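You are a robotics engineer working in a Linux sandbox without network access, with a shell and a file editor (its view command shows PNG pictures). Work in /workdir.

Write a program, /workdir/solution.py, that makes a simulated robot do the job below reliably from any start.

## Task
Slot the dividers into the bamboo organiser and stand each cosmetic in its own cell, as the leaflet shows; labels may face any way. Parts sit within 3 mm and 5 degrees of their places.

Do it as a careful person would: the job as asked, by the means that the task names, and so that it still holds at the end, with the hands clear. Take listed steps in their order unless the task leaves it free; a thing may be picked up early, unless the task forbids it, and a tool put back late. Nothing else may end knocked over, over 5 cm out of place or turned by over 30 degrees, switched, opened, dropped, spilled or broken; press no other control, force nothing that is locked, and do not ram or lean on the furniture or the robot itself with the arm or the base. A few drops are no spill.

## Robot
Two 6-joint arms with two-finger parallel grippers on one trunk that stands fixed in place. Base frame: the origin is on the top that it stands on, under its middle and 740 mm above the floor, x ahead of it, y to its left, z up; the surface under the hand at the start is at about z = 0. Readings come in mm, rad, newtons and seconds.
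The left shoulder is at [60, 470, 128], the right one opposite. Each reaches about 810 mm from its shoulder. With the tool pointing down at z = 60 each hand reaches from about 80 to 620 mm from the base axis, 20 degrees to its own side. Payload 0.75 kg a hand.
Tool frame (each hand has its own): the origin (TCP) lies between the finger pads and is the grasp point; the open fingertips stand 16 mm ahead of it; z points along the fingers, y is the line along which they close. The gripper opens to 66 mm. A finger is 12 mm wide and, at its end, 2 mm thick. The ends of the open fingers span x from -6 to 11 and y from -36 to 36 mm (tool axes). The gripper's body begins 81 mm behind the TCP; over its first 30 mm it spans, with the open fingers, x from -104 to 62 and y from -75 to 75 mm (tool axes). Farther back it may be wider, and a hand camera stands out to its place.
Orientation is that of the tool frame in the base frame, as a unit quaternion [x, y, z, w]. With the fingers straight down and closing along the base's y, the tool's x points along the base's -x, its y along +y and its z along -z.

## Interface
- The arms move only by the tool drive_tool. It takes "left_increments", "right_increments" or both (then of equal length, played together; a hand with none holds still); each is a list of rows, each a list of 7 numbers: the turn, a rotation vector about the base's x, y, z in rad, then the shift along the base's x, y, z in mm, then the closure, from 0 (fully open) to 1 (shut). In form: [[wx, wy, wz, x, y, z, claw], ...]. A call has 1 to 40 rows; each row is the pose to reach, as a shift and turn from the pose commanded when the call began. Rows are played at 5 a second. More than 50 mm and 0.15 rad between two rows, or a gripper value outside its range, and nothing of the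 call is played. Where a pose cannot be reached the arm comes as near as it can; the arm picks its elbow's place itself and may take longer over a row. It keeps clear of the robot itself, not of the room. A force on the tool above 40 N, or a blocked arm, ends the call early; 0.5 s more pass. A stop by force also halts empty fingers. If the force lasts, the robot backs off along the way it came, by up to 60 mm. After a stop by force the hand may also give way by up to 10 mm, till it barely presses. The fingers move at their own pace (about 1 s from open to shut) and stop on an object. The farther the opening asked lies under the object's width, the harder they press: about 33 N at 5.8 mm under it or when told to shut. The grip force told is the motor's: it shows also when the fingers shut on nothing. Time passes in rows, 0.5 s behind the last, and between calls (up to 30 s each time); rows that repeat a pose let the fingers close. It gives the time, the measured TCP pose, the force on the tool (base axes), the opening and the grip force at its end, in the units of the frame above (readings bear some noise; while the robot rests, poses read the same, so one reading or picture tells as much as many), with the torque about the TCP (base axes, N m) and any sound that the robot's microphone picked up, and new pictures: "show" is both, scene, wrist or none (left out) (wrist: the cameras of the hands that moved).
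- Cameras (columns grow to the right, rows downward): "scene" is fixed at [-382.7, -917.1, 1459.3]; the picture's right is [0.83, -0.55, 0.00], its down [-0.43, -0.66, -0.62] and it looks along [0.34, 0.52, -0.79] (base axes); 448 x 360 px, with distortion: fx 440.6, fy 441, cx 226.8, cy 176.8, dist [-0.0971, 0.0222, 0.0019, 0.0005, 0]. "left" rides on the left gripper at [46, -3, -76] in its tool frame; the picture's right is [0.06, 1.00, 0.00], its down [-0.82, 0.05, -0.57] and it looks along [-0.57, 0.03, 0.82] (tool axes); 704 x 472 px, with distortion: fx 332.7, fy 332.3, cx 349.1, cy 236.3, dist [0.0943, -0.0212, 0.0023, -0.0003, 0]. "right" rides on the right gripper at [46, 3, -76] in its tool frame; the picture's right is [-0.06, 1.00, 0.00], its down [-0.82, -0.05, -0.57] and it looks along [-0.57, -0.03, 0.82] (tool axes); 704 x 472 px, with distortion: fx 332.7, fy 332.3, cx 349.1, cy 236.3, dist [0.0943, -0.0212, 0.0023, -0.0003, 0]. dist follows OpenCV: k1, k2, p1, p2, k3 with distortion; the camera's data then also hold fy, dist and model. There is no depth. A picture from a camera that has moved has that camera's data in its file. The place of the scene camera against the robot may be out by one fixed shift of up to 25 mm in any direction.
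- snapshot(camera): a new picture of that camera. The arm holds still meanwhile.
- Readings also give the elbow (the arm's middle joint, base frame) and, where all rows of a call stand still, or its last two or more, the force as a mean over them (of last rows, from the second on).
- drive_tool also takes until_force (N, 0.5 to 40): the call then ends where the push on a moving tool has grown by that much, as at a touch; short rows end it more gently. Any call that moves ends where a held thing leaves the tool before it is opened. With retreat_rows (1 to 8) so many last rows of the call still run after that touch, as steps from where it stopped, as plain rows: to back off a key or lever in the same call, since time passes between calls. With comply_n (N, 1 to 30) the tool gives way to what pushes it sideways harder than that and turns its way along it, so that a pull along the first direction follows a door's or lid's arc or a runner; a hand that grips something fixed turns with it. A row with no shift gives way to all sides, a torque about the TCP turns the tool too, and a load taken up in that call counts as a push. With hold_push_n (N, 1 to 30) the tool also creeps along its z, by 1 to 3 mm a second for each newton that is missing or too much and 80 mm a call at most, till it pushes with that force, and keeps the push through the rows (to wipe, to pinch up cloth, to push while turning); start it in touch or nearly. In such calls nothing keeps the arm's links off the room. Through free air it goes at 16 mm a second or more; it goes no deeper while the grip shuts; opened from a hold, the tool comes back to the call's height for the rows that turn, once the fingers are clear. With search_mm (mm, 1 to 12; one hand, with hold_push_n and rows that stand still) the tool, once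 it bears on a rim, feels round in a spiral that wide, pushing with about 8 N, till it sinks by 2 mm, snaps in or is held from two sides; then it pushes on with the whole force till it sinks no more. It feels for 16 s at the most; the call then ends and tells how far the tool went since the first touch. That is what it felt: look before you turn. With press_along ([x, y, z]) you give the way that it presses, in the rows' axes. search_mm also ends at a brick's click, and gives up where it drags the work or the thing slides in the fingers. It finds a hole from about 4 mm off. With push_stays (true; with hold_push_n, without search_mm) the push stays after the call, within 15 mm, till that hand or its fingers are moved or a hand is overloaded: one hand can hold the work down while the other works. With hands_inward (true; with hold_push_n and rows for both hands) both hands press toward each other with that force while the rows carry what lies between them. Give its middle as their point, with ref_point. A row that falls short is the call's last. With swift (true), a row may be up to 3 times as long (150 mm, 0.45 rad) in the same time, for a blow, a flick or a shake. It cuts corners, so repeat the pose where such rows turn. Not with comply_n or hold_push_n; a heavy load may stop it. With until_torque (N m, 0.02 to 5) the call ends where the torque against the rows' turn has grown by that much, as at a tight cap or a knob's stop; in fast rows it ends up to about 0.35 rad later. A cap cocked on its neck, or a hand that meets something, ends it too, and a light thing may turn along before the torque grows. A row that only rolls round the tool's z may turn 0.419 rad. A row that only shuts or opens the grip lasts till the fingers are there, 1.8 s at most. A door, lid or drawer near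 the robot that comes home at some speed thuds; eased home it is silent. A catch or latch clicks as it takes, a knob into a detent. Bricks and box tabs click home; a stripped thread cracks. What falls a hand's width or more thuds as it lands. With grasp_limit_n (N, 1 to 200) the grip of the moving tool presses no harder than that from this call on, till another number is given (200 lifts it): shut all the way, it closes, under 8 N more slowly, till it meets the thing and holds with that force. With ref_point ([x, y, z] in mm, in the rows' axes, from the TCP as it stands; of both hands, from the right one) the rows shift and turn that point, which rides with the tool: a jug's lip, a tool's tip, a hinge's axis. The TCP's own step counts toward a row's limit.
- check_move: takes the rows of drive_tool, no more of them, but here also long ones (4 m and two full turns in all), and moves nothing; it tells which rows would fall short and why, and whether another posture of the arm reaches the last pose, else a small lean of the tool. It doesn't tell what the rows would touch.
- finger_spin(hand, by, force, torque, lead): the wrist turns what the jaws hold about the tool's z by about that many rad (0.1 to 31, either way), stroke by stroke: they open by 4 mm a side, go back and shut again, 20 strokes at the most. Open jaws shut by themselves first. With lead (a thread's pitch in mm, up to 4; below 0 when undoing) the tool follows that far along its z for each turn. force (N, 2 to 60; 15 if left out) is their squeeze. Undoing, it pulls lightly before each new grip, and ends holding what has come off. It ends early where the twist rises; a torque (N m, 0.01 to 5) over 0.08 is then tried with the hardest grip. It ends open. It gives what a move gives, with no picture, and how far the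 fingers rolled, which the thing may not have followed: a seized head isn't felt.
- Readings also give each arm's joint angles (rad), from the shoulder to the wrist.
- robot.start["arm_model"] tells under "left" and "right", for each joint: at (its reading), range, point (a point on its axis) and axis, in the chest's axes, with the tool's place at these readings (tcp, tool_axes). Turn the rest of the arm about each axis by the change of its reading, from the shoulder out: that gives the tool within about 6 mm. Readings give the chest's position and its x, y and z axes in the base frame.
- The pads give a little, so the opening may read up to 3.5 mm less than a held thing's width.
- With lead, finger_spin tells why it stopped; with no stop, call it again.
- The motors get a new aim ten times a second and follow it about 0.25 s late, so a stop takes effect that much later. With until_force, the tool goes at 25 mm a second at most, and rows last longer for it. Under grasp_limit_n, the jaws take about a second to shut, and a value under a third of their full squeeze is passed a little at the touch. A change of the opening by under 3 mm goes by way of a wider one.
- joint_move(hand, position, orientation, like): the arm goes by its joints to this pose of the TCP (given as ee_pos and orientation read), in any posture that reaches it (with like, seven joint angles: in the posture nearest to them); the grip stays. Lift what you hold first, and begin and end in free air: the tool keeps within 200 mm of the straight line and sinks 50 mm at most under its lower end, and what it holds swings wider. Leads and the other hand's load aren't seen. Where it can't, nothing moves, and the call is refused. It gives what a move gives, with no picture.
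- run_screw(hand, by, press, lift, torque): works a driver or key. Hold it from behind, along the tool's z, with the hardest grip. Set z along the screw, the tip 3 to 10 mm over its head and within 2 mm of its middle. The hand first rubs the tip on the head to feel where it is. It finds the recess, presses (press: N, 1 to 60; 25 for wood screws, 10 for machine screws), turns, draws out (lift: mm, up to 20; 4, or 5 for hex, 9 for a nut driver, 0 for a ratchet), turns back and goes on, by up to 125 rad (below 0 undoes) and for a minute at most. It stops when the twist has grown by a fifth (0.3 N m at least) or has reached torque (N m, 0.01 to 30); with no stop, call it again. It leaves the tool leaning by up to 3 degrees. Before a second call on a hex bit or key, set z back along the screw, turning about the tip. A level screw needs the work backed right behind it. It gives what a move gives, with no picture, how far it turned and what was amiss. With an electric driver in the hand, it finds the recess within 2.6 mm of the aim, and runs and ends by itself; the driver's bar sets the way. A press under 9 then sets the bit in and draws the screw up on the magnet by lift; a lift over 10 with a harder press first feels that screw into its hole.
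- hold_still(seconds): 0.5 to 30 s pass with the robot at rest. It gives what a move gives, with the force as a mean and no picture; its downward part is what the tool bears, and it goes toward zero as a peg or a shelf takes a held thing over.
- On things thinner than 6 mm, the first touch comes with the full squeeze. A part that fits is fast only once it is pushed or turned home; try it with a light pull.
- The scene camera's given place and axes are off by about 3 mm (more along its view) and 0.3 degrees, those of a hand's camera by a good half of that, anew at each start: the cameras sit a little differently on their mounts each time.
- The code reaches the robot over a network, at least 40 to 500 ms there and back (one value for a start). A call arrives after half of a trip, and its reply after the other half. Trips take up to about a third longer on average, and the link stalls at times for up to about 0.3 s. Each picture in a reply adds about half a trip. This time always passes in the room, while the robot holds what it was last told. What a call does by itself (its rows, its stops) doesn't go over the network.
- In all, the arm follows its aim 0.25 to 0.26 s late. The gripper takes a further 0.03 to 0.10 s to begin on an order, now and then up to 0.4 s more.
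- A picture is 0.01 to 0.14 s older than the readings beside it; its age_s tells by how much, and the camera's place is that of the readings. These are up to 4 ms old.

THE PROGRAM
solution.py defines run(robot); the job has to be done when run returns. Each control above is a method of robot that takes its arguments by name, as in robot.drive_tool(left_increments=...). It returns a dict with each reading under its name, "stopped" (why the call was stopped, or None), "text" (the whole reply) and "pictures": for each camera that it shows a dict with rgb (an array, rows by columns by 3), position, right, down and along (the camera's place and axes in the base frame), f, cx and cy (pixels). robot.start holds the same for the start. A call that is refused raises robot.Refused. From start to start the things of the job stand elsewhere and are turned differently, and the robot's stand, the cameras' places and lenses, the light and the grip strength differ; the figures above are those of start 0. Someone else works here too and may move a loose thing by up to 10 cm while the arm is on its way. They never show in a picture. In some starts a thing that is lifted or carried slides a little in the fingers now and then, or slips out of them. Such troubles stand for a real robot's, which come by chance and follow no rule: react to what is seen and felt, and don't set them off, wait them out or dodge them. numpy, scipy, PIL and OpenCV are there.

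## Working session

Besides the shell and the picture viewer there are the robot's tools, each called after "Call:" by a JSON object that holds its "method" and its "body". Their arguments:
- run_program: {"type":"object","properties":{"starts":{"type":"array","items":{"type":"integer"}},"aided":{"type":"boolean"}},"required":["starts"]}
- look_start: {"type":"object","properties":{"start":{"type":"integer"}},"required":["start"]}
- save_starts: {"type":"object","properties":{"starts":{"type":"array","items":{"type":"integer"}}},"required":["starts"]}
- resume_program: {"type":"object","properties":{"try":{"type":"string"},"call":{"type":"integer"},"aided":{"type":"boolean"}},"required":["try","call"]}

Start 0 reads:
clock: 0.0
left_ee_pos: [343.7, 82.1, 250.8]
left_orientation: [0.003, 1.0, 0.01, -0.007]
left_force: [0.7, 0.2, -0.5]
left_wrist_torque: [0.0, 0.0, 0.02]
left_finger_gap: 65.9
left_gripper_force: 0.0
left_joint angles: [0.939, 0.513, 0.0, 0.75, 0.002, 1.901, 0.932]
left_elbow: [178.0, 308.8, 360.1]
right_ee_pos: [282.6, -212.5, 309.8]
right_orientation: [-0.003, 1.0, -0.008, -0.007]
right_force: [-0.9, -0.6, -0.8]
right_wrist_torque: [-0.01, -0.02, 0.03]
right_finger_gap: 65.9
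right_gripper_force: 0.0
right_joint angles: [0.857, -0.012, 0.0, 1.311, 0.002, 1.864, 0.852]
right_elbow: [96.9, -427.9, 429.0]
chest position: [-0.0, 0.1, 128.0]
chest axes: [[1.0, 0.0004, 0.0], [-0.0004, 1.0, 0.0], [0.0, 0.0, 1.0]]
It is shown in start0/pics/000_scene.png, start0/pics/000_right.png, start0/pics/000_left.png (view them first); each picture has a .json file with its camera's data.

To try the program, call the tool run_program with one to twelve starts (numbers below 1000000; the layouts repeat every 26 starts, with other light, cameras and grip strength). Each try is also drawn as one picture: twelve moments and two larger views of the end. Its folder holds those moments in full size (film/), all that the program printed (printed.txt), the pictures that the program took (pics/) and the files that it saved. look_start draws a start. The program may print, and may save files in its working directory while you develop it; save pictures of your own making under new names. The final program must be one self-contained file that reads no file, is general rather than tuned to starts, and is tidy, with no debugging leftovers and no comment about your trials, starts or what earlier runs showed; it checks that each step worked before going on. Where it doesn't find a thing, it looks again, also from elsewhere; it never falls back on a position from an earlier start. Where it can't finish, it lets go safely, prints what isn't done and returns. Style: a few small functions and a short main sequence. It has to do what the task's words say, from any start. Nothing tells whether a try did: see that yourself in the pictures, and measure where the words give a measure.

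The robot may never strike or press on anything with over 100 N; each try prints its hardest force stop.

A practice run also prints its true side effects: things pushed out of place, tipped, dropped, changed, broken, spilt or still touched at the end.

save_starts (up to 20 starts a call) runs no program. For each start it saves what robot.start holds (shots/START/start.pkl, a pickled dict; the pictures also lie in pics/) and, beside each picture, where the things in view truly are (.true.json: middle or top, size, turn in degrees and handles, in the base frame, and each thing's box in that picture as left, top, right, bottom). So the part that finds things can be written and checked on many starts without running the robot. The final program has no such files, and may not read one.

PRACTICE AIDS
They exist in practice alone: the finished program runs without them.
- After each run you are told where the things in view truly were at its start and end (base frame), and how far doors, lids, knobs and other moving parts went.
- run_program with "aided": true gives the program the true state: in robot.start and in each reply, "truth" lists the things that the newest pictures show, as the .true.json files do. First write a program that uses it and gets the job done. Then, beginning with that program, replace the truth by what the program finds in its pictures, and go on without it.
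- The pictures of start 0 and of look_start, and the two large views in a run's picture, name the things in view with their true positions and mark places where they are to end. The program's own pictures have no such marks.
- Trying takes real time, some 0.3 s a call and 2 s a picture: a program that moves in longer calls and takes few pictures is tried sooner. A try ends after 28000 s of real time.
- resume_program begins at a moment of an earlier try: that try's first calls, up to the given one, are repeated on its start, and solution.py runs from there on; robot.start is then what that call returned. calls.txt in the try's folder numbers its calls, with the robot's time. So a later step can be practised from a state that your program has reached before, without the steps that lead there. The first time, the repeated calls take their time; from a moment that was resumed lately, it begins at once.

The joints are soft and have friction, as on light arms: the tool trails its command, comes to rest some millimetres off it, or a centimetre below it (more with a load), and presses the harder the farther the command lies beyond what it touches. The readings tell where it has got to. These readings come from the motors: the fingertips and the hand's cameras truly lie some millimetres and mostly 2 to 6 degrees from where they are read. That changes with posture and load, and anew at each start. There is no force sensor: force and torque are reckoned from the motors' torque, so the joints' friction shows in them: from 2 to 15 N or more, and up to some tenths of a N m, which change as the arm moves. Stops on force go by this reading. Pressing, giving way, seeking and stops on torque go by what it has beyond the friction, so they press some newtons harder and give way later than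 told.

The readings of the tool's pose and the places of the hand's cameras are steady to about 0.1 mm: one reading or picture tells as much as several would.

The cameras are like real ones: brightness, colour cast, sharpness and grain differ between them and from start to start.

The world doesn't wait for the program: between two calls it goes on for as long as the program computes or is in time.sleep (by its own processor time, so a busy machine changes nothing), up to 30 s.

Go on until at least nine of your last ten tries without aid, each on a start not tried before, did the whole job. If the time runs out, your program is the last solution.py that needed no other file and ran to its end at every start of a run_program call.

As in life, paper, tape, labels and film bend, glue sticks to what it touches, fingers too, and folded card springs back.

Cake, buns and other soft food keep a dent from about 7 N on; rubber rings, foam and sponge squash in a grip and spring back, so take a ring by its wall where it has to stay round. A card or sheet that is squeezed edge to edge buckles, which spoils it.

```bash
cd /workdir; ls -laR . | head -50; cat start0/pics/*.json; nproc; free -g; python3 -c "import sys,cv2,scipy,numpy;print(sys.version,cv2.__version__,scipy.__version__,numpy.__version__)"; pip list 2>/dev/null
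```

```text
.:
total 16
drwxr-xr-x  4 agent agent 4096 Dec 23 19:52 .
drwxr-xr-x 22 root  root  4096 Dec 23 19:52 ..
drwxr-xr-x  2 agent agent 4096 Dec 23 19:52 pics
drwxr-xr-x  3 agent agent 4096 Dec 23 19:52 start0

./pics:
total 8
drwxr-xr-x 2 agent agent 4096 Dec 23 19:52 .
drwxr-xr-x 4 agent agent 4096 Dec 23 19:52 ..

./start0:
total 12
drwxr-xr-x 3 agent agent 4096 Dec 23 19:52 .
drwxr-xr-x 4 agent agent 4096 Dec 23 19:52 ..
drwxr-xr-x 2 agent agent 4096 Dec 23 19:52 pics

./start0/pics:
total 1128
drwxr-xr-x 2 agent agent   4096 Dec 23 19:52 .
drwxr-xr-x 3 agent agent   4096 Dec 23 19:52 ..
-rw-r--r-- 1 agent agent    271 Jan  1  1970 000_left.json
-rw-r--r-- 1 agent agent 501777 Jan  1  1970 000_left.png
-rw-r--r-- 1 agent agent    275 Jan  1  1970 000_right.json
-rw-r--r-- 1 agent agent 358216 Jan  1  1970 000_right.png
-rw-r--r-- 1 agent agent    274 Jan  1  1970 000_scene.json
-rw-r--r-- 1 agent agent 266398 Jan  1  1970 000_scene.png
{"position": [297.8, 77.7, 327.1], "right": [-0.054, 0.9984, 0.0186], "down": [0.8249, 0.034, 0.5641], "along": [0.5626, 0.0459, -0.8255], "f": 332.7, "cx": 349.1, "cy": 236.3, "fy": 332.3, "dist": [0.0943, -0.0212, 0.0023, -0.0003, 0], "model": "radial", "age_s": 0.068}{"position": [237.4, -208.6, 386.1], "right": [0.054, 0.9984, -0.0167], "down": [0.8255, -0.0352, 0.5633], "along": [0.5618, -0.0442, -0.8261], "f": 332.7, "cx": 349.1, "cy": 236.3, "fy": 332.3, "dist": [0.0943, -0.0212, 0.0023, -0.0003, 0], "model": "radial", "age_s": 0.09}{"position": [-382.7, -917.1, 1459.3], "right": [0.8346, -0.5509, 0.0], "down": [-0.4325, -0.6551, -0.6195], "along": [0.3413, 0.517, -0.785], "f": 440.6, "cx": 226.8, "cy": 176.8, "fy": 441.0, "dist": [-0.0971, 0.0222, 0.0019, 0.0005, 0], "model": "radial", "age_s": 0.086}2
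               total        used        free      shared  buff/cache   available
Mem:               3           0           3           0           0           3
Swap:              0           0           0
3.13.15 (main, Aug  5 2026, 12:25:43) [GCC 15.3.0] 4.12.0 1.16.1 2.3.5
```

View /workdir/start0/pics/000_scene.png

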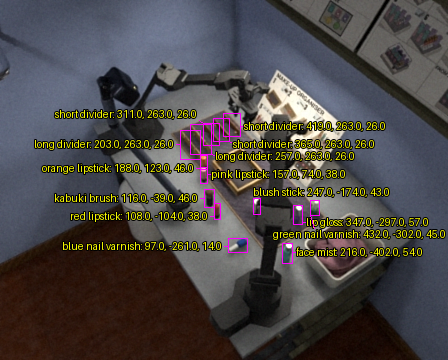

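View /workdir/start0/pics/000_right.png

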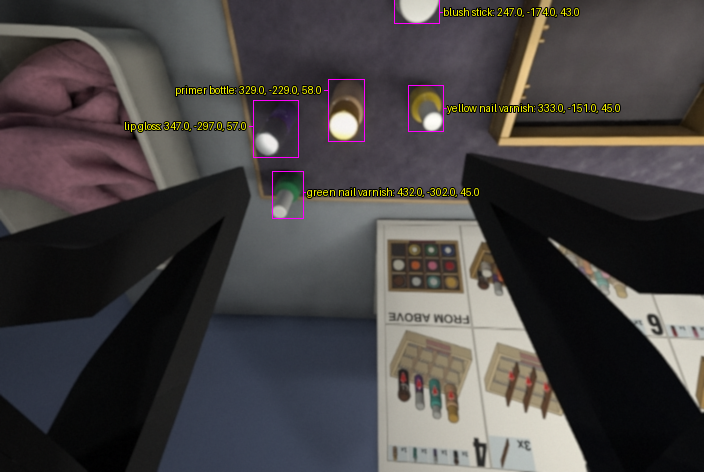

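View /workdir/start0/pics/000_left.png

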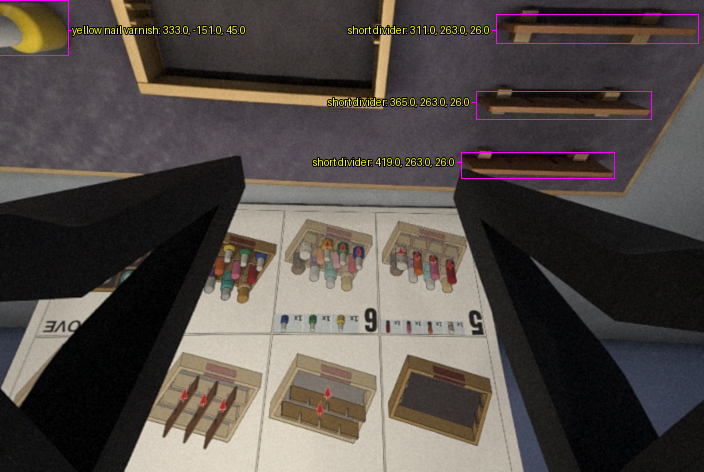

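Call:
{"method": "save_starts", "body": {"starts": [0,1,2,3,4,5,6,7,8,9,10,11,12,13,14,15,16,17,18,19]}}

```text
shots/0: start.pkl, pics/000_scene.true.json, pics/000_right.true.json, pics/000_left.true.json
shots/1: start.pkl, pics/000_scene.true.json, pics/000_right.true.json, pics/000_left.true.json
shots/2: start.pkl, pics/000_scene.true.json, pics/000_right.true.json, pics/000_left.true.json
shots/3: start.pkl, pics/000_scene.true.json, pics/000_right.true.json, pics/000_left.true.json
shots/4: start.pkl, pics/000_scene.true.json, pics/000_right.true.json, pics/000_left.true.json
shots/5: start.pkl, pics/000_scene.true.json, pics/000_right.true.json, pics/000_left.true.json
shots/6: start.pkl, pics/000_scene.true.json, pics/000_right.true.json, pics/000_left.true.json
shots/7: start.pkl, pics/000_scene.true.json, pics/000_right.true.json, pics/000_left.true.json
shots/8: start.pkl, pics/000_scene.true.json, pics/000_right.true.json, pics/000_left.true.json
shots/9: start.pkl, pics/000_scene.true.json, pics/000_right.true.json, pics/000_left.true.json
shots/10: start.pkl, pics/000_scene.true.json, pics/000_right.true.json, pics/000_left.true.json
shots/11: start.pkl, pics/000_scene.true.json, pics/000_right.true.json, pics/000_left.true.json
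shots/12: start.pkl, pics/000_scene.true.json, pics/000_right.true.json, pics/000_left.true.json
shots/13: start.pkl, pics/000_scene.true.json, pics/000_right.true.json, pics/000_left.true.json
shots/14: start.pkl, pics/000_scene.true.json, pics/000_right.true.json, pics/000_left.true.json
shots/15: start.pkl, pics/000_scene.true.json, pics/000_right.true.json, pics/000_left.true.json
shots/16: start.pkl, pics/000_scene.true.json, pics/000_right.true.json, pics/000_left.true.json
shots/17: start.pkl, pics/000_scene.true.json, pics/000_right.true.json, pics/000_left.true.json
shots/18: start.pkl, pics/000_scene.true.json, pics/000_right.true.json, pics/000_left.true.json
shots/19: start.pkl, pics/000_scene.true.json, pics/000_right.true.json, pics/000_left.true.json
```

Call:
{"method": "look_start", "body": {"start": 1}}

```text
clock: 0.0
left_ee_pos: [323.6, 140.8, 225.5]
left_orientation: [0.003, 1.0, 0.009, -0.007]
left_force: [0.0, 0.0, 0.7]
left_wrist_torque: [-0.02, 0.02, 0.0]
left_finger_gap: 66.0
left_gripper_force: 0.1
left_joint angles: [0.895, 0.232, 0.0, 1.276, 0.0, 1.656, 0.888]
left_elbow: [138.9, 371.1, 406.1]
right_ee_pos: [395.0, -471.3, 219.6]
right_orientation: [0.0, 1.0, 0.0, -0.009]
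right_force: [-0.4, 0.1, 0.2]
right_wrist_torque: [0.01, -0.03, -0.01]
right_finger_gap: 66.0
right_gripper_force: 0.1
right_joint angles: [-0.003, -0.068, 0.0, 1.679, 0.0, 1.552, -0.005]
right_elbow: [99.1, -470.0, 431.0]
chest position: [0.1, -0.0, 127.9]
chest axes: [[1.0, 0.0, 0.0], [0.0, 1.0, 0.0], [0.0, 0.0, 1.0]]
pictures: runs/002_start1/pics/000_scene.png, runs/002_start1/pics/000_right.png, runs/002_start1/pics/000_left.png
```

Call:
{"method": "save_starts", "body": {"starts": [20,21,22,23,24,25,26,27,28,29]}}

```text
shots/20: start.pkl, pics/000_scene.true.json, pics/000_right.true.json, pics/000_left.true.json
shots/21: start.pkl, pics/000_scene.true.json, pics/000_right.true.json, pics/000_left.true.json
shots/22: start.pkl, pics/000_scene.true.json, pics/000_right.true.json, pics/000_left.true.json
shots/23: start.pkl, pics/000_scene.true.json, pics/000_right.true.json, pics/000_left.true.json
shots/24: start.pkl, pics/000_scene.true.json, pics/000_right.true.json, pics/000_left.true.json
shots/25: start.pkl, pics/000_scene.true.json, pics/000_right.true.json, pics/000_left.true.json
shots/26: start.pkl, pics/000_scene.true.json, pics/000_right.true.json, pics/000_left.true.json
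shots/27: start.pkl, pics/000_scene.true.json, pics/000_right.true.json, pics/000_left.true.json
shots/28: start.pkl, pics/000_scene.true.json, pics/000_right.true.json, pics/000_left.true.json
shots/29: start.pkl, pics/000_scene.true.json, pics/000_right.true.json, pics/000_left.true.json
```

```bash
cd /workdir; ls -R shots/0; cat shots/0/pics/000_scene.true.json; echo; cat shots/0/pics/000_left.true.json; python3 -c "
import pickle
d=pickle.load(open('shots/0/start.pkl','rb'))
for k,v in d.items():
    if k=='pictures':
        for c,p in v.items(): print(c,{a:(b if a!='rgb' else b.shape) for a,b in p.items()})
    else: print(k,v)
"
```

```text
shots/0:
pics
start.pkl

shots/0/pics:
000_left.json
000_left.png
000_left.true.json
000_right.json
000_right.png
000_right.true.json
000_scene.json
000_scene.png
000_scene.true.json
{"time_s": 0.0, "things": [{"name": "long divider", "centre": [203.0, 263.0, 26.0], "size": [171.0, 4.0, 36.0], "yaw": -90.0, "tilt": 0, "foot_top_z": [8.0, 44.0], "box": [180, 130, 200, 159]}, {"name": "long divider", "centre": [257.0, 263.0, 26.0], "size": [171.0, 4.0, 36.0], "yaw": -90.0, "tilt": 0, "foot_top_z": [8.0, 44.0], "box": [190, 124, 211, 154]}, {"name": "short divider", "centre": [311.0, 263.0, 26.0], "size": [127.0, 4.0, 36.0], "yaw": -90.0, "tilt": 0, "foot_top_z": [8.0, 44.0], "box": [203, 123, 219, 145]}, {"name": "short divider", "centre": [365.0, 263.0, 26.0], "size": [127.0, 4.0, 36.0], "yaw": -90.0, "tilt": 0, "foot_top_z": [8.0, 44.0], "box": [213, 118, 229, 141]}, {"name": "short divider", "centre": [419.0, 263.0, 26.0], "size": [127.0, 4.0, 36.0], "yaw": -90.0, "tilt": 0, "foot_top_z": [8.0, 44.0], "box": [223, 113, 240, 136]}, {"name": "primer bottle", "centre": [329.0, -229.0, 58.0], "size": [32.0, 32.0, 100.0], "yaw":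 86.0, "tilt": 0, "foot_top_z": [8.0, 108.0]}, {"name": "face mist", "centre": [216.0, -402.0, 54.0], "size": [30.0, 30.0, 108.0], "yaw": 23.0, "tilt": 0, "foot_top_z": [0.0, 108.0], "box": [282, 243, 292, 263]}, {"name": "lip gloss", "centre": [347.0, -297.0, 57.0], "size": [22.0, 22.0, 98.0], "yaw": -90.0, "tilt": 0, "foot_top_z": [8.0, 106.0], "box": [293, 205, 302, 224]}, {"name": "kabuki brush", "centre": [116.0, -39.0, 46.0], "size": [34.0, 34.0, 91.0], "yaw": -19.0, "tilt": 0, "foot_top_z": [0.0, 91.0], "box": [204, 189, 214, 207]}, {"name": "red lipstick", "centre": [108.0, -104.0, 38.0], "size": [22.0, 22.0, 76.0], "yaw": 119.0, "tilt": 0, "foot_top_z": [0.0, 76.0], "box": [214, 203, 220, 219]}, {"name": "pink lipstick", "centre": [157.0, 74.0, 38.0], "size": [22.0, 22.0, 76.0], "yaw": 67.0, "tilt": 0, "foot_top_z": [0.0, 76.0], "box": [200, 167, 207, 183]}, {"name": "orange lipstick", "centre": [188.0, 123.0, 46.0], "size": [22.0, 22.0, 76.0], "yaw": -39.0, "tilt": 0, "foot_top_z": [8.0, 84.0], "box": [200, 155, 207, 169]}, {"name": "blush stick", "centre": [247.0, -174.0, 43.0], "size": [29.0, 29.0, 70.0], "yaw": -34.0, "tilt": 0, "foot_top_z": [8.0, 78.0], "box": [253, 198, 260, 214]}, {"name": "blue nail varnish", "centre": [97.0, -261.0, 14.0], "size": [30.0, 30.0, 74.0], "yaw": -93.0, "tilt": 91, "foot_top_z": [-7.0, 35.0], "box": [228, 238, 247, 252]}, {"name": "green nail varnish", "centre": [432.0, -302.0, 45.0], "size": [30.0, 30.0, 74.0], "yaw": 120.0, "tilt": 0, "foot_top_z": [8.0, 82.0], "box": [310, 200, 319, 215]}, {"name": "yellow nail varnish", "centre": [333.0, -151.0, 45.0], "size": [30.0, 30.0, 74.0], "yaw": 14.0, "tilt": 0, "foot_top_z": [8.0, 82.0]}]}
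{"time_s": 0.0, "things": [{"name": "long divider", "centre": [203.0, 263.0, 26.0], "size": [171.0, 4.0, 36.0], "yaw": -90.0, "tilt": 0, "foot_top_z": [8.0, 44.0]}, {"name": "long divider", "centre": [257.0, 263.0, 26.0], "size": [171.0, 4.0, 36.0], "yaw": -90.0, "tilt": 0, "foot_top_z": [8.0, 44.0]}, {"name": "short divider", "centre": [311.0, 263.0, 26.0], "size": [127.0, 4.0, 36.0], "yaw": -90.0, "tilt": 0, "foot_top_z": [8.0, 44.0], "box": [496, 14, 698, 43]}, {"name": "short divider", "centre": [365.0, 263.0, 26.0], "size": [127.0, 4.0, 36.0], "yaw": -90.0, "tilt": 0, "foot_top_z": [8.0, 44.0], "box": [476, 91, 651, 119]}, {"name": "short divider", "centre": [419.0, 263.0, 26.0], "size": [127.0, 4.0, 36.0], "yaw": -90.0, "tilt": 0, "foot_top_z": [8.0, 44.0], "box": [461, 152, 614, 178]}, {"name": "primer bottle", "centre": [329.0, -229.0, 58.0], "size": [32.0, 32.0, 100.0], "yaw": 86.0, "tilt": 0, "foot_top_z": [8.0, 108.0]}, {"name": "face mist", "centre": [216.0, -402.0, 54.0], "size": [30.0, 30.0, 108.0], "yaw": 23.0, "tilt": 0, "foot_top_z": [0.0, 108.0]}, {"name": "lip gloss", "centre": [347.0, -297.0, 57.0], "size": [22.0, 22.0, 98.0], "yaw": -90.0, "tilt": 0, "foot_top_z": [8.0, 106.0]}, {"name": "kabuki brush", "centre": [116.0, -39.0, 46.0], "size": [34.0, 34.0, 91.0], "yaw": -19.0, "tilt": 0, "foot_top_z": [0.0, 91.0]}, {"name": "red lipstick", "centre": [108.0, -104.0, 38.0], "size": [22.0, 22.0, 76.0], "yaw": 119.0, "tilt": 0, "foot_top_z": [0.0, 76.0]}, {"name": "pink lipstick", "centre": [157.0, 74.0, 38.0], "size": [22.0, 22.0, 76.0], "yaw": 67.0, "tilt": 0, "foot_top_z": [0.0, 76.0]}, {"name": "orange lipstick", "centre": [188.0, 123.0, 46.0], "size": [22.0, 22.0, 76.0], "yaw": -39.0, "tilt": 0, "foot_top_z": [8.0, 84.0]}, {"name": "blush stick", "centre":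 [247.0, -174.0, 43.0], "size": [29.0, 29.0, 70.0], "yaw": -34.0, "tilt": 0, "foot_top_z": [8.0, 78.0]}, {"name": "blue nail varnish", "centre": [97.0, -261.0, 14.0], "size": [30.0, 30.0, 74.0], "yaw": -93.0, "tilt": 91, "foot_top_z": [-7.0, 35.0]}, {"name": "green nail varnish", "centre": [432.0, -302.0, 45.0], "size": [30.0, 30.0, 74.0], "yaw": 120.0, "tilt": 0, "foot_top_z": [8.0, 82.0]}, {"name": "yellow nail varnish", "centre": [333.0, -151.0, 45.0], "size": [30.0, 30.0, 74.0], "yaw": 14.0, "tilt": 0, "foot_top_z": [8.0, 82.0], "box": [-24, 0, 68, 55]}]}stopped None
text clock: 0.0
left_ee_pos: [343.7, 82.1, 250.8]
left_orientation: [0.003, 1.0, 0.01, -0.007]
left_force: [0.7, 0.2, -0.5]
left_wrist_torque: [0.0, 0.0, 0.02]
left_finger_gap: 65.9
left_gripper_force: 0.0
left_joint angles: [0.939, 0.513, 0.0, 0.75, 0.002, 1.901, 0.932]
left_elbow: [178.0, 308.8, 360.1]
right_ee_pos: [282.6, -212.5, 309.8]
right_orientation: [-0.003, 1.0, -0.008, -0.007]
right_force: [-0.9, -0.6, -0.8]
right_wrist_torque: [-0.01, -0.02, 0.03]
right_finger_gap: 65.9
right_gripper_force: 0.0
right_joint angles: [0.857, -0.012, 0.0, 1.311, 0.002, 1.864, 0.852]
right_elbow: [96.9, -427.9, 429.0]
chest position: [-0.0, 0.1, 128.0]
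chest axes: [[1.0, 0.0004, 0.0], [-0.0004, 1.0, 0.0], [0.0, 0.0, 1.0]]
clock 0.0
left_ee_pos [343.7, 82.1, 250.8]
left_orientation [0.003, 1.0, 0.01, -0.007]
left_force [0.7, 0.2, -0.5]
left_wrist_torque [0.0, 0.0, 0.02]
left_finger_gap 65.9
left_gripper_force 0.0
left_joint angles [0.939, 0.513, 0.0, 0.75, 0.002, 1.901, 0.932]
left_elbow [178.0, 308.8, 360.1]
right_ee_pos [282.6, -212.5, 309.8]
right_orientation [-0.003, 1.0, -0.008, -0.007]
right_force [-0.9, -0.6, -0.8]
right_wrist_torque [-0.01, -0.02, 0.03]
right_finger_gap 65.9
right_gripper_force 0.0
right_joint angles [0.857, -0.012, 0.0, 1.311, 0.002, 1.864, 0.852]
right_elbow [96.9, -427.9, 429.0]
chest position [-0.0, 0.1, 128.0]
chest axes [[1.0, 0.0004, 0.0], [-0.0004, 1.0, 0.0], [0.0, 0.0, 1.0]]
scene {'position': array([-382.7, -917.1, 1459.3]), 'right': array([ 0.8346, -0.5509,  0.    ]), 'down': array([-0.4325, -0.6551, -0.6195]), 'along': array([ 0.3413,  0.517 , -0.785 ]), 'f': 440.6, 'cx': 226.8, 'cy': 176.8, 'fy': 441.0, 'dist': array([-0.0971,  0.0222,  0.0019,  0.0005,  0.    ]), 'model': 'radial', 'age_s': 0.086, 'rgb': (360, 448, 3)}
right {'position': array([ 237.4, -208.6,  386.1]), 'right': array([ 0.054 ,  0.9984, -0.0167]), 'down': array([ 0.8255, -0.0352,  0.5633]), 'along': array([ 0.5618, -0.0442, -0.8261]), 'f': 332.7, 'cx': 349.1, 'cy': 236.3, 'fy': 332.3, 'dist': array([ 0.0943, -0.0212,  0.0023, -0.0003,  0.    ]), 'model': 'radial', 'age_s': 0.09, 'rgb': (472, 704, 3)}
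left {'position': array([297.8,  77.7, 327.1]), 'right': array([-0.054 ,  0.9984,  0.0186]), 'down': array([0.8249, 0.034 , 0.5641]), 'along': array([ 0.5626,  0.0459, -0.8255]), 'f': 332.7, 'cx': 349.1, 'cy': 236.3, 'fy': 332.3, 'dist': array([ 0.0943, -0.0212,  0.0023, -0.0003,  0.    ]), 'model': 'radial', 'age_s': 0.068, 'rgb': (472, 704, 3)}
arm_model {'left': {'at': [0.93916, 0.51382, 0.0, 0.75067, 0.00105, 1.90084, 0.9327], 'range': [[-3.05433, 3.05433], [-1.81514, 1.22173], [0.0, 0.0], [0.03491, 3.10669], [-3.05433, 3.05433], [-1.8326, 2.19911], [-3.05433, 3.05433]], 'point': [[60.0, 470.0, -48.0], [60.0, 470.0, 0.0], [60.0, 470.0, 0.0], [177.7, 309.1, 232.0], [290.3, 155.2, 292.3], [346.5, 78.3, 322.5], [345.0, 80.2, 217.8]], 'axis': [[0.0, 0.0, -1.0], [0.8071, 0.5904, 0.0], [0.0, 0.0, 0.0], [0.8071, 0.5904, 0.0], [-0.5629, 0.7695, -0.3015], [0.8073, 0.5902, -0.001], [0.0148, -0.0186, 0.9997]], 'slides': [False, False, False, False, False, False, False], 'tcp': [343.7, 82.0, 122.8], 'tool_axes': [[-0.9999, 0.006, 0.0141], [0.0063, 0.9998, 0.0185], [-0.014, 0.0186, -0.9997]]}, 'right': {'at': [0.85678, -0.01292, 0.0, 1.31127, 0.00175, 1.86471, 0.85137], 'range': [[-3.05433, 3.05433], [-1.81514, 1.22173], [0.0, 0.0], [0.03491, 3.10669], [-3.05433, 3.05433], [-1.8326, 2.19911], [-3.05433, 3.05433]], 'point': [[60.0, -470.0, -48.0], [60.0, -470.0, 0.0], [60.0, -470.0, 0.0], [96.5, -427.9, 300.8], [222.6, -282.4, 354.6], [285.7, -209.6, 381.5], [284.1, -211.2, 276.8]], 'axis': [[0.0, 0.0, 1.0], [-0.7557, 0.6549, 0.0], [0.0, 0.0, 0.0], [-0.7557, 0.6549, 0.0], [0.6308, 0.7278, 0.269], [-0.756, 0.6545, 0.0017], [-0.0154, -0.0151, -0.9998]], 'slides': [False, False, False, False, False, False, False], 'tcp': [282.7, -212.6, 181.8], 'tool_axes': [[-0.9999, -0.0049, 0.0146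], [-0.0052, 0.9999, -0.015], [-0.0146, -0.0151, -0.9998]]}}
```

View /workdir/runs/002_start1/pics/000_scene.png

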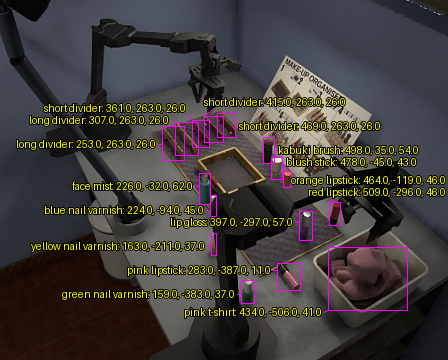

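```bash
cd /workdir; python3 -c "
import json,pickle
for s in range(30):
    th={}
    d=pickle.load(open(f'shots/{s}/start.pkl','rb'))
    print('=== ',s, d['left_ee_pos'],d['right_ee_pos'], d['pictures']['scene']['position'],d['pictures']['scene']['f'])
    seen=set()
    for c in ['scene','left','right']:
        for t in json.load(open(f'shots/{s}/pics/000_{c}.true.json'))['things']:
            k=(t['name'],tuple(t['centre']))
            if k in seen: continue
            seen.add(k)
            if s<10 or t['tilt']>5 or 'divider' in t['name'] and len(seen)==1 or t['size'][0]>40 and 'divider' not in t['name']: print('  ',t['name'],t['centre'],t['size'],t['yaw'],t['tilt'],t['foot_top_z'],[k for k in t if k not in ('name','centre','size','yaw','tilt','foot_top_z','box')])
    print('  n',len(seen))
"
```

```text
===  0 [343.7, 82.1, 250.8] [282.6, -212.5, 309.8] [-382.7 -917.1 1459.3] 440.6
   long divider [203.0, 263.0, 26.0] [171.0, 4.0, 36.0] -90.0 0 [8.0, 44.0] []
   long divider [257.0, 263.0, 26.0] [171.0, 4.0, 36.0] -90.0 0 [8.0, 44.0] []
   short divider [311.0, 263.0, 26.0] [127.0, 4.0, 36.0] -90.0 0 [8.0, 44.0] []
   short divider [365.0, 263.0, 26.0] [127.0, 4.0, 36.0] -90.0 0 [8.0, 44.0] []
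   short divider [419.0, 263.0, 26.0] [127.0, 4.0, 36.0] -90.0 0 [8.0, 44.0] []
   primer bottle [329.0, -229.0, 58.0] [32.0, 32.0, 100.0] 86.0 0 [8.0, 108.0] []
   face mist [216.0, -402.0, 54.0] [30.0, 30.0, 108.0] 23.0 0 [0.0, 108.0] []
   lip gloss [347.0, -297.0, 57.0] [22.0, 22.0, 98.0] -90.0 0 [8.0, 106.0] []
   kabuki brush [116.0, -39.0, 46.0] [34.0, 34.0, 91.0] -19.0 0 [0.0, 91.0] []
   red lipstick [108.0, -104.0, 38.0] [22.0, 22.0, 76.0] 119.0 0 [0.0, 76.0] []
   pink lipstick [157.0, 74.0, 38.0] [22.0, 22.0, 76.0] 67.0 0 [0.0, 76.0] []
   orange lipstick [188.0, 123.0, 46.0] [22.0, 22.0, 76.0] -39.0 0 [8.0, 84.0] []
   blush stick [247.0, -174.0, 43.0] [29.0, 29.0, 70.0] -34.0 0 [8.0, 78.0] []
   blue nail varnish [97.0, -261.0, 14.0] [30.0, 30.0, 74.0] -93.0 91 [-7.0, 35.0] []
   green nail varnish [432.0, -302.0, 45.0] [30.0, 30.0, 74.0] 120.0 0 [8.0, 82.0] []
   yellow nail varnish [333.0, -151.0, 45.0] [30.0, 30.0, 74.0] 14.0 0 [8.0, 82.0] []
  n 16
===  1 [323.6, 140.8, 225.5] [395.0, -471.3, 219.6] [-200.6 -891.8  975.8] 440.6
   long divider [253.0, 263.0, 26.0] [171.0, 4.0, 36.0] -90.0 0 [8.0, 44.0] []
   long divider [307.0, 263.0, 26.0] [171.0, 4.0, 36.0] -90.0 0 [8.0, 44.0] []
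   short divider [361.0, 263.0, 26.0] [127.0, 4.0, 36.0] -90.0 0 [8.0, 44.0] []
   short divider [415.0, 263.0, 26.0] [127.0, 4.0, 36.0] -90.0 0 [8.0, 44.0] []
   short divider [469.0, 263.0, 26.0] [127.0, 4.0, 36.0] -90.0 0 [8.0, 44.0] []
   face mist [226.0, -32.0, 62.0] [30.0, 30.0, 108.0] -153.0 0 [8.0, 116.0] []
   lip gloss [397.0, -297.0, 57.0] [22.0, 22.0, 98.0] -90.0 0 [8.0, 106.0] []
   kabuki brush [498.0, 35.0, 54.0] [34.0, 34.0, 91.0] -153.0 0 [8.0, 99.0] []
   red lipstick [509.0, -296.0, 46.0] [22.0, 22.0, 76.0] 127.0 0 [8.0, 84.0] []
   pink lipstick [283.0, -387.0, 11.0] [22.0, 22.0, 76.0] 179.0 90 [-5.0, 27.0] []
   orange lipstick [464.0, -119.0, 46.0] [22.0, 22.0, 76.0] -99.0 0 [8.0, 84.0] []
   blush stick [478.0, -45.0, 43.0] [29.0, 29.0, 70.0] -177.0 0 [8.0, 78.0] []
   blue nail varnish [224.0, -94.0, 45.0] [30.0, 30.0, 74.0] 77.0 0 [8.0, 82.0] []
   green nail varnish [159.0, -383.0, 37.0] [30.0, 30.0, 74.0] -121.0 0 [0.0, 74.0] []
   yellow nail varnish [163.0, -211.0, 37.0] [30.0, 30.0, 74.0] -141.0 0 [0.0, 74.0] []Traceback (most recent call last):
  File "<string>", line 13, in <module>
    if s<10 or t['tilt']>5 or 'divider' in t['name'] and len(seen)==1 or t['size'][0]>40 and 'divider' not in t['name']: print('  ',t['name'],t['centre'],t['size'],t['yaw'],t['tilt'],t['foot_top_z'],[k for k in t if k not in ('name','centre','size','yaw','tilt','foot_top_z','box')])
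                                                                                                                                                          ~^^^^^^^^
KeyError: 'size'
```

```bash
cd /workdir; mkdir -p v; python3 -c "
import pickle,cv2,numpy as np
for k in range(3):
    ims=[]
    for s in range(k*9,k*9+9):
        d=pickle.load(open(f'shots/{s}/start.pkl','rb'))
        im=cv2.resize(d['pictures']['scene']['rgb'][:,:,::-1].copy(),(560,450),interpolation=cv2.INTER_CUBIC)
        cv2.putText(im,str(s),(5,25),0,0.9,(0,255,255),2)
        ims.append(im)
    cv2.imwrite(f'v/scenes{k}.png',np.vstack([np.hstack(ims[i*3:i*3+3]) for i in range(3)]))
"
```

```text
(no output)
```

View /workdir/v/scenes0.png

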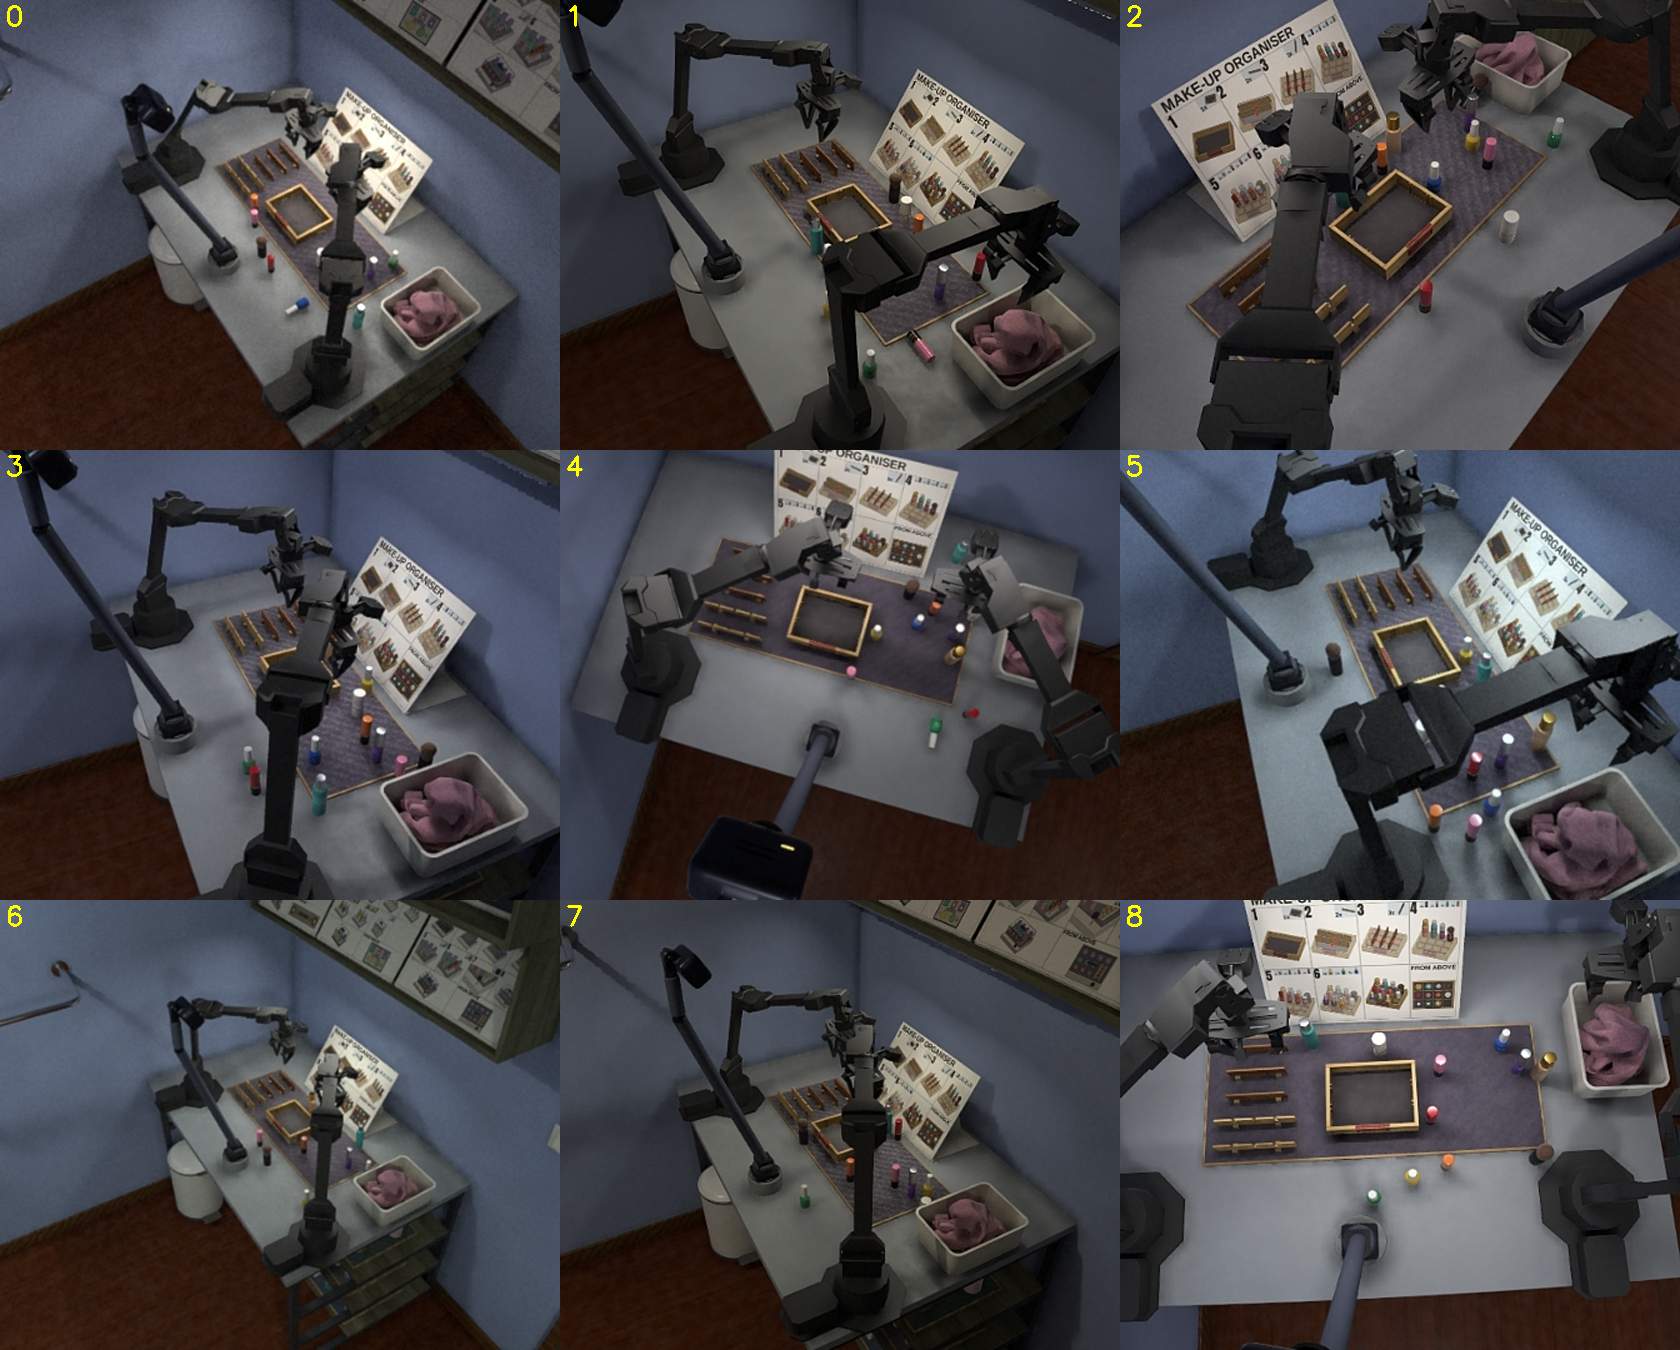

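```bash
cd /workdir; python3 -c "
import json,pickle
for s in range(30):
    th={}
    d=pickle.load(open(f'shots/{s}/start.pkl','rb'))
    print('=== ',s, d['left_ee_pos'],d['right_ee_pos'], d['pictures']['scene']['position'],d['pictures']['scene']['f'])
    seen=set()
    out=[]
    for c in ['scene','left','right']:
        for t in json.load(open(f'shots/{s}/pics/000_{c}.true.json'))['things']:
            k=(t['name'],tuple(t.get('centre',[])))
            if k in seen: continue
            seen.add(k)
            if 'size' not in t: out.append(str(t) if s<2 else t['name']); continue
            if 'divider' in t['name'] and len(seen)>1: continue
            out.append(t['name'].split()[0]+('N' if 'nail' in t['name'] else '')+str([int(x) for x in t['centre']]).replace(' ','')+(' LYING %d'%t['yaw'] if t['tilt']>5 else '')+(' yaw%d'%t['yaw'] if 'divider' in t['name'] else ''))
    print('  ',' '.join(out))
"
```

```text
===  0 [343.7, 82.1, 250.8] [282.6, -212.5, 309.8] [-382.7 -917.1 1459.3] 440.6
   long[203,263,26] yaw-90 primer[329,-229,58] face[216,-402,54] lip[347,-297,57] kabuki[116,-39,46] red[108,-104,38] pink[157,74,38] orange[188,123,46] blush[247,-174,43] blueN[97,-261,14] LYING -93 greenN[432,-302,45] yellowN[333,-151,45]
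===  1 [323.6, 140.8, 225.5] [395.0, -471.3, 219.6] [-200.6 -891.8  975.8] 440.6
   long[253,263,26] yaw-90 face[226,-32,62] lip[397,-297,57] kabuki[498,35,54] red[509,-296,46] pink[283,-387,11] LYING 179 orange[464,-119,46] blush[478,-45,43] blueN[224,-94,45] greenN[159,-383,37] yellowN[163,-211,37] {'name': 'pink t-shirt', 'centre': [434.0, -506.0, 41.0], 'corners': [[336.0, -434.0, 17.0], [381.0, -578.0, 10.0], [537.0, -570.0, 16.0], [491.0, -428.0, 21.0]], 'top_z': 132.0, 'own_corners': [[515.0, -510.0, 6.0], [429.0, -529.0, 6.0], [413.0, -424.0, 15.0], [492.0, -565.0, 10.0]], 'lies_open': 0.16, 'neck': [339.0, -453.0, 6.0], 'box': [328, 247, 407, 310]}
===  2 [298.5, 190.6, 251.9] [337.2, -98.7, 224.9] [-88.1 473.6 864.3] 436.7
   long[253,263,26] yaw-90 primer[481,-141,58] face[458,34,62] lip[397,-297,57] kabuki[446,-379,40] LYING 51 red[190,104,38] pink[301,-234,46] orange[457,-78,46] blush[168,-113,35] blueN[347,-112,45] greenN[234,-392,37] yellowN[359,-258,45]
===  3 [329.5, 126.9, 247.9] [325.0, -134.5, 225.5] [-122.8 -920.8  963.7] 440.6
   long[253,313,26] yaw-90 primer[465,116,58] face[221,-313,54] lip[397,-247,57] kabuki[479,-313,46] red[117,-218,38] pink[412,-314,38] orange[400,-186,46] blush[430,-96,43] blueN[268,-192,45] greenN[125,-156,37] yellowN[494,-29,45]
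===  4 [340.3, 91.1, 225.4] [358.8, -213.6, 226.6] [  22.6  -39.7 1093.9] 336.8
   long[203,313,26] yaw-90 primer[291,-259,58] face[569,-213,54] lip[347,-247,57] kabuki[428,-111,54] red[161,-335,38] pink[178,-21,46] orange[398,-182,46] blush[419,-287,43] blueN[353,-151,45] greenN[93,-263,14] LYING 93 yellowN[298,-55,45]
===  5 [285.6, 40.9, 262.4] [395.6, -468.7, 256.1] [  26.  -681.9  804. ] 358.0
   long[203,213,26] yaw-90 primer[442,-336,58] face[405,-158,62] lip[347,-347,57] kabuki[116,12,46] red[285,-349,46] pink[231,-452,38] orange[177,-412,38] blush[224,-245,43] blueN[288,-421,37] greenN[292,-180,45] yellowN[406,-74,45]
===  6 [344.3, 236.6, 226.7] [331.8, -118.5, 225.6] [ -621.8 -1358.5  1508.6] 440.6
   long[203,313,26] yaw-90 primer[407,94,58] face[454,-173,62] lip[347,-247,57] kabuki[100,-66,46] red[486,103,36] LYING 23 pink[125,38,38] orange[248,-92,46] blush[439,5,43] blueN[375,-63,45] greenN[387,-313,37] yellowN[114,-315,37]
===  7 [321.6, 147.8, 268.3] [274.9, -85.1, 265.2] [ -342.3 -1177.2  1107.7] 440.6
   long[203,313,26] yaw-90 face[446,48,62] lip[347,-247,57] kabuki[178,122,54] red[455,-4,46] pink[327,-190,46] orange[225,-106,46] blush[334,-332,35] blueN[303,-69,45] greenN[67,-133,37] yellowN[392,-265,45] bamboo[295,68,28]
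===  8 [321.4, 147.0, 257.5] [395.8, -469.4, 252.0] [ -21.2  -92.4 1034.2] 397.6
   long[203,213,26] yaw-90 primer[335,-394,58] face[433,95,62] lip[347,-347,57] kabuki[151,-369,46] red[243,-153,46] pink[350,-177,46] orange[146,-179,38] blush[406,-53,43] blueN[405,-318,45] greenN[87,-28,37] yellowN[124,-108,37]
===  9 [322.0, 145.6, 267.3] [316.3, -155.2, 225.8] [ -360.4 -1133.6  1218.9] 440.6
   long[253,263,26] yaw-90 primer[454,65,58] face[482,-126,62] lip[397,-297,57] kabuki[234,-402,46] red[245,8,46] pink[149,-119,38] orange[364,-361,38] blush[420,-362,35] blueN[82,-74,37] greenN[158,95,37] yellowN[174,-33,37]
===  10 [301.7, 185.5, 273.8] [343.3, -77.2, 225.0] [-374.  -778.  1494.5] 440.6
   long[203,313,26] yaw-90 primer[502,-192,50] face[344,196,62] lip[347,-247,57] kabuki[180,-260,54] red[223,-358,38] pink[412,-77,46] orange[87,140,38] blush[430,30,43] blueN[305,-330,37] greenN[95,-100,14] LYING -91 yellowN[215,-157,45]
===  11 [342.3, 85.2, 225.0] [290.7, -201.4, 301.7] [ -262.4 -1047.4  1352.5] 440.6
   long[253,263,26] yaw-90 primer[480,-4,58] face[476,-239,62] lip[397,-297,57] kabuki[311,-380,46] red[352,-285,46] pink[468,-317,46] orange[529,-237,38] blush[222,45,43] blueN[408,-115,45] greenN[238,-36,45] yellowN[380,-386,14] LYING -11 bamboo[345,18,28]
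===  12 [328.0, 131.1, 225.3] [264.3, -115.1, 282.2] [-225.8 -491.2 1184.8] 440.6
   long[203,263,26] yaw-90 primer[115,-321,50] face[127,70,54] lip[347,-297,57] kabuki[412,150,54] red[417,-38,46] pink[575,-248,38] orange[394,-237,46] blush[438,-292,43] blueN[314,-158,45] greenN[183,-218,45] yellowN[272,-287,45]
===  13 [349.8, 43.6, 224.5] [340.0, -243.4, 256.7] [ -709.4 -1604.3  1268.7] 440.6
   long[253,263,26] yaw-90 primer[273,-210,58] face[500,-117,62] lip[397,-297,57] kabuki[116,-286,46] red[250,-401,38] pink[180,-20,38] orange[405,-142,46] blush[398,-202,43] blueN[312,-118,45] greenN[177,-131,37] yellowN[295,-299,45]
===  14 [286.1, 209.5, 303.0] [347.5, -50.2, 224.6] [-486.1 -785.6  848.6] 440.6
   long[253,313,26] yaw-90 primer[104,-206,50] face[166,-4,15] LYING -90 lip[397,-247,57] kabuki[203,64,46] red[89,-58,38] pink[120,26,38] orange[238,-269,46] blush[401,-90,43] blueN[342,-320,37] greenN[124,175,37] yellowN[231,-168,45]
===  15 [346.2, 64.5, 224.7] [317.8, -272.1, 254.2] [113.8 490.  898. ] 327.2
   long[253,263,26] yaw-90 primer[386,-219,58] face[488,-94,62] lip[397,-297,57] kabuki[489,162,54] red[121,-271,38] pink[174,77,11] LYING 90 blush[276,-387,14] LYING 179 blueN[571,-283,37] greenN[227,-20,45] yellowN[492,-326,45] bamboo[345,18,28]
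===  16 [310.6, 168.7, 226.0] [333.4, -112.0, 225.3] [ -325.4 -1003.8  1294.5] 440.6
   long[203,313,26] yaw-90 face[422,-321,54] lip[347,-247,57] kabuki[119,-161,46] red[399,144,46] pink[62,-197,38] orange[380,-57,46] blush[499,-239,35] blueN[427,-128,45] greenN[424,-37,45] yellowN[280,-105,45] bamboo[295,68,28]
===  17 [308.2, 173.9, 275.9] [275.0, -83.8, 270.0] [ -42.6 -946.7 1000.1] 440.6
   long[253,263,26] yaw-90 primer[491,-29,58] face[456,55,62] lip[397,-297,57] kabuki[265,-122,54] red[178,104,38] pink[141,-106,38] orange[436,-267,46] blush[283,-197,43] blueN[359,-389,31] LYING 18 greenN[176,-333,37] yellowN[412,-389,34] LYING -12
===  18 [287.7, 9.3, 224.0] [403.4, -321.5, 226.7] [   6.4   17.8 1048.5] 375.7
   long[253,213,26] yaw-90 primer[246,-279,58] face[150,-32,54] lip[397,-347,57] kabuki[258,-193,54] red[146,-253,38] pink[527,-344,38] orange[360,-222,46] blush[406,-249,43] blueN[343,-362,45] greenN[446,-191,45] yellowN[241,-419,37]
===  19 [335.8, 249.6, 262.8] [284.0, -43.7, 257.7] [-148.4 -986.7  885.9] 440.6
   long[253,313,26] yaw-90 primer[250,-364,16] LYING -1 face[202,33,54] lip[397,-247,57] kabuki[121,71,46] red[364,-187,46] pink[454,-204,46] orange[165,201,38] blush[163,-24,35] blueN[484,-53,45] greenN[232,-126,45] yellowN[473,37,45]
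===  20 [324.5, 138.0, 225.8] [311.6, -165.7, 249.7] [ -69.2  183.6 1024.1] 337.7
   long[253,313,26] yaw-90 primer[159,-12,50] face[503,-255,62] lip[397,-247,57] kabuki[414,-62,54] red[468,-55,46] pink[92,121,11] LYING -84 orange[567,-200,38] blush[173,-300,35] blueN[186,-238,37] greenN[158,150,14] LYING -101 yellowN[396,-189,45]
===  21 [320.6, 150.4, 274.7] [334.3, -109.4, 225.3] [ -582.5 -1390.1  1584.7] 440.6
   long[203,313,26] yaw-90 lip[347,-247,57] kabuki[399,-241,54] red[269,-236,46] pink[264,-125,46] orange[400,177,46] blush[122,-146,14] LYING -93 blueN[316,-162,45] greenN[116,159,37] yellowN[64,-260,37] bamboo[295,68,28] purple[315,68,10]
===  22 [321.1, 146.4, 225.9] [337.1, -98.2, 225.1] [-232.  -577.   707.3] 387.5
   long[253,313,26] yaw-90 primer[527,-264,50] face[489,46,62] lip[397,-247,57] kabuki[287,-336,46] red[447,-4,46] pink[234,75,46] orange[153,105,38] blush[172,-345,35] blueN[338,-63,45] greenN[71,-218,37] yellowN[327,-181,45]
===  23 [327.2, 133.9, 246.9] [394.9, -468.8, 238.2] [-390.2 -617.2  655.2] 440.6
   long[203,263,26] yaw-90 primer[82,-354,50] face[254,-117,62] lip[347,-297,57] kabuki[380,-183,54] red[150,-300,38] pink[124,-247,11] LYING 91 orange[208,-331,46] blush[90,-85,35] blueN[403,-290,45] greenN[249,-168,45] yellowN[108,-60,14] LYING -96
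===  24 [329.8, 125.3, 225.5] [342.3, -239.0, 226.6] [  65.2  254.8 1029.9] 314.5
   long[253,263,26] yaw-90 primer[432,-378,50] face[501,-6,62] lip[397,-297,57] kabuki[472,-95,54] red[472,-316,46] pink[296,-114,46] orange[268,-298,46] blush[147,-354,35] blueN[442,-265,45] greenN[201,57,37] yellowN[298,-208,45]
===  25 [353.7, 222.2, 226.6] [273.5, -90.1, 278.8] [-129.8 -841.3  967.2] 440.6
   long[203,313,26] yaw-90 primer[453,45,58] face[208,-293,62] lip[347,-247,57] kabuki[151,81,46] red[445,-70,46] pink[443,-263,46] orange[230,-186,46] blush[435,-134,43] blueN[351,-330,37] greenN[59,106,37] yellowN[110,19,37]
===  26 [342.4, 85.3, 224.8] [314.5, -160.5, 272.1] [-370.1 -925.7 1458.8] 440.6
   long[203,263,26] yaw-90 primer[329,-229,58] face[216,-402,54] lip[347,-297,57] kabuki[116,-39,46] red[108,-104,38] pink[157,74,38] orange[188,123,46] blueN[97,-261,14] LYING -93 greenN[432,-302,45] yellowN[333,-151,45] bamboo[295,18,28]
===  27 [332.7, 118.4, 247.9] [395.5, -471.3, 241.7] [-173.5 -864.4 1018.9] 440.6
   long[253,263,26] yaw-90 face[226,-32,62] lip[397,-297,57] kabuki[498,35,54] red[509,-296,46] pink[283,-387,11] LYING 179 orange[464,-119,46] blush[478,-45,43] blueN[224,-94,45] greenN[159,-383,37] pink t-shirt small[440,-502,45]
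===  28 [296.5, 195.0, 299.0] [340.3, -86.5, 224.7] [ -290.8 -1247.9  1192.7] 440.6
   long[253,263,26] yaw-90 primer[481,-141,58] face[458,34,62] lip[397,-297,57] kabuki[446,-379,40] LYING 51 red[190,104,38] pink[301,-234,46] orange[457,-78,46] blush[168,-113,35] blueN[347,-112,45] greenN[234,-392,37] yellowN[359,-258,45]
===  29 [332.1, 119.0, 225.3] [332.4, -115.2, 259.9] [-307.4 -979.7 1418. ] 440.6
   long[253,313,26] yaw-90 primer[465,116,58] face[222,-313,54] lip[397,-247,57] kabuki[479,-313,46] red[117,-218,38] pink[412,-313,38] orange[400,-186,46] blush[430,-96,43] greenN[125,-156,37] yellowN[494,-29,45] bamboo[345,68,28] purple[365,68,10]
```

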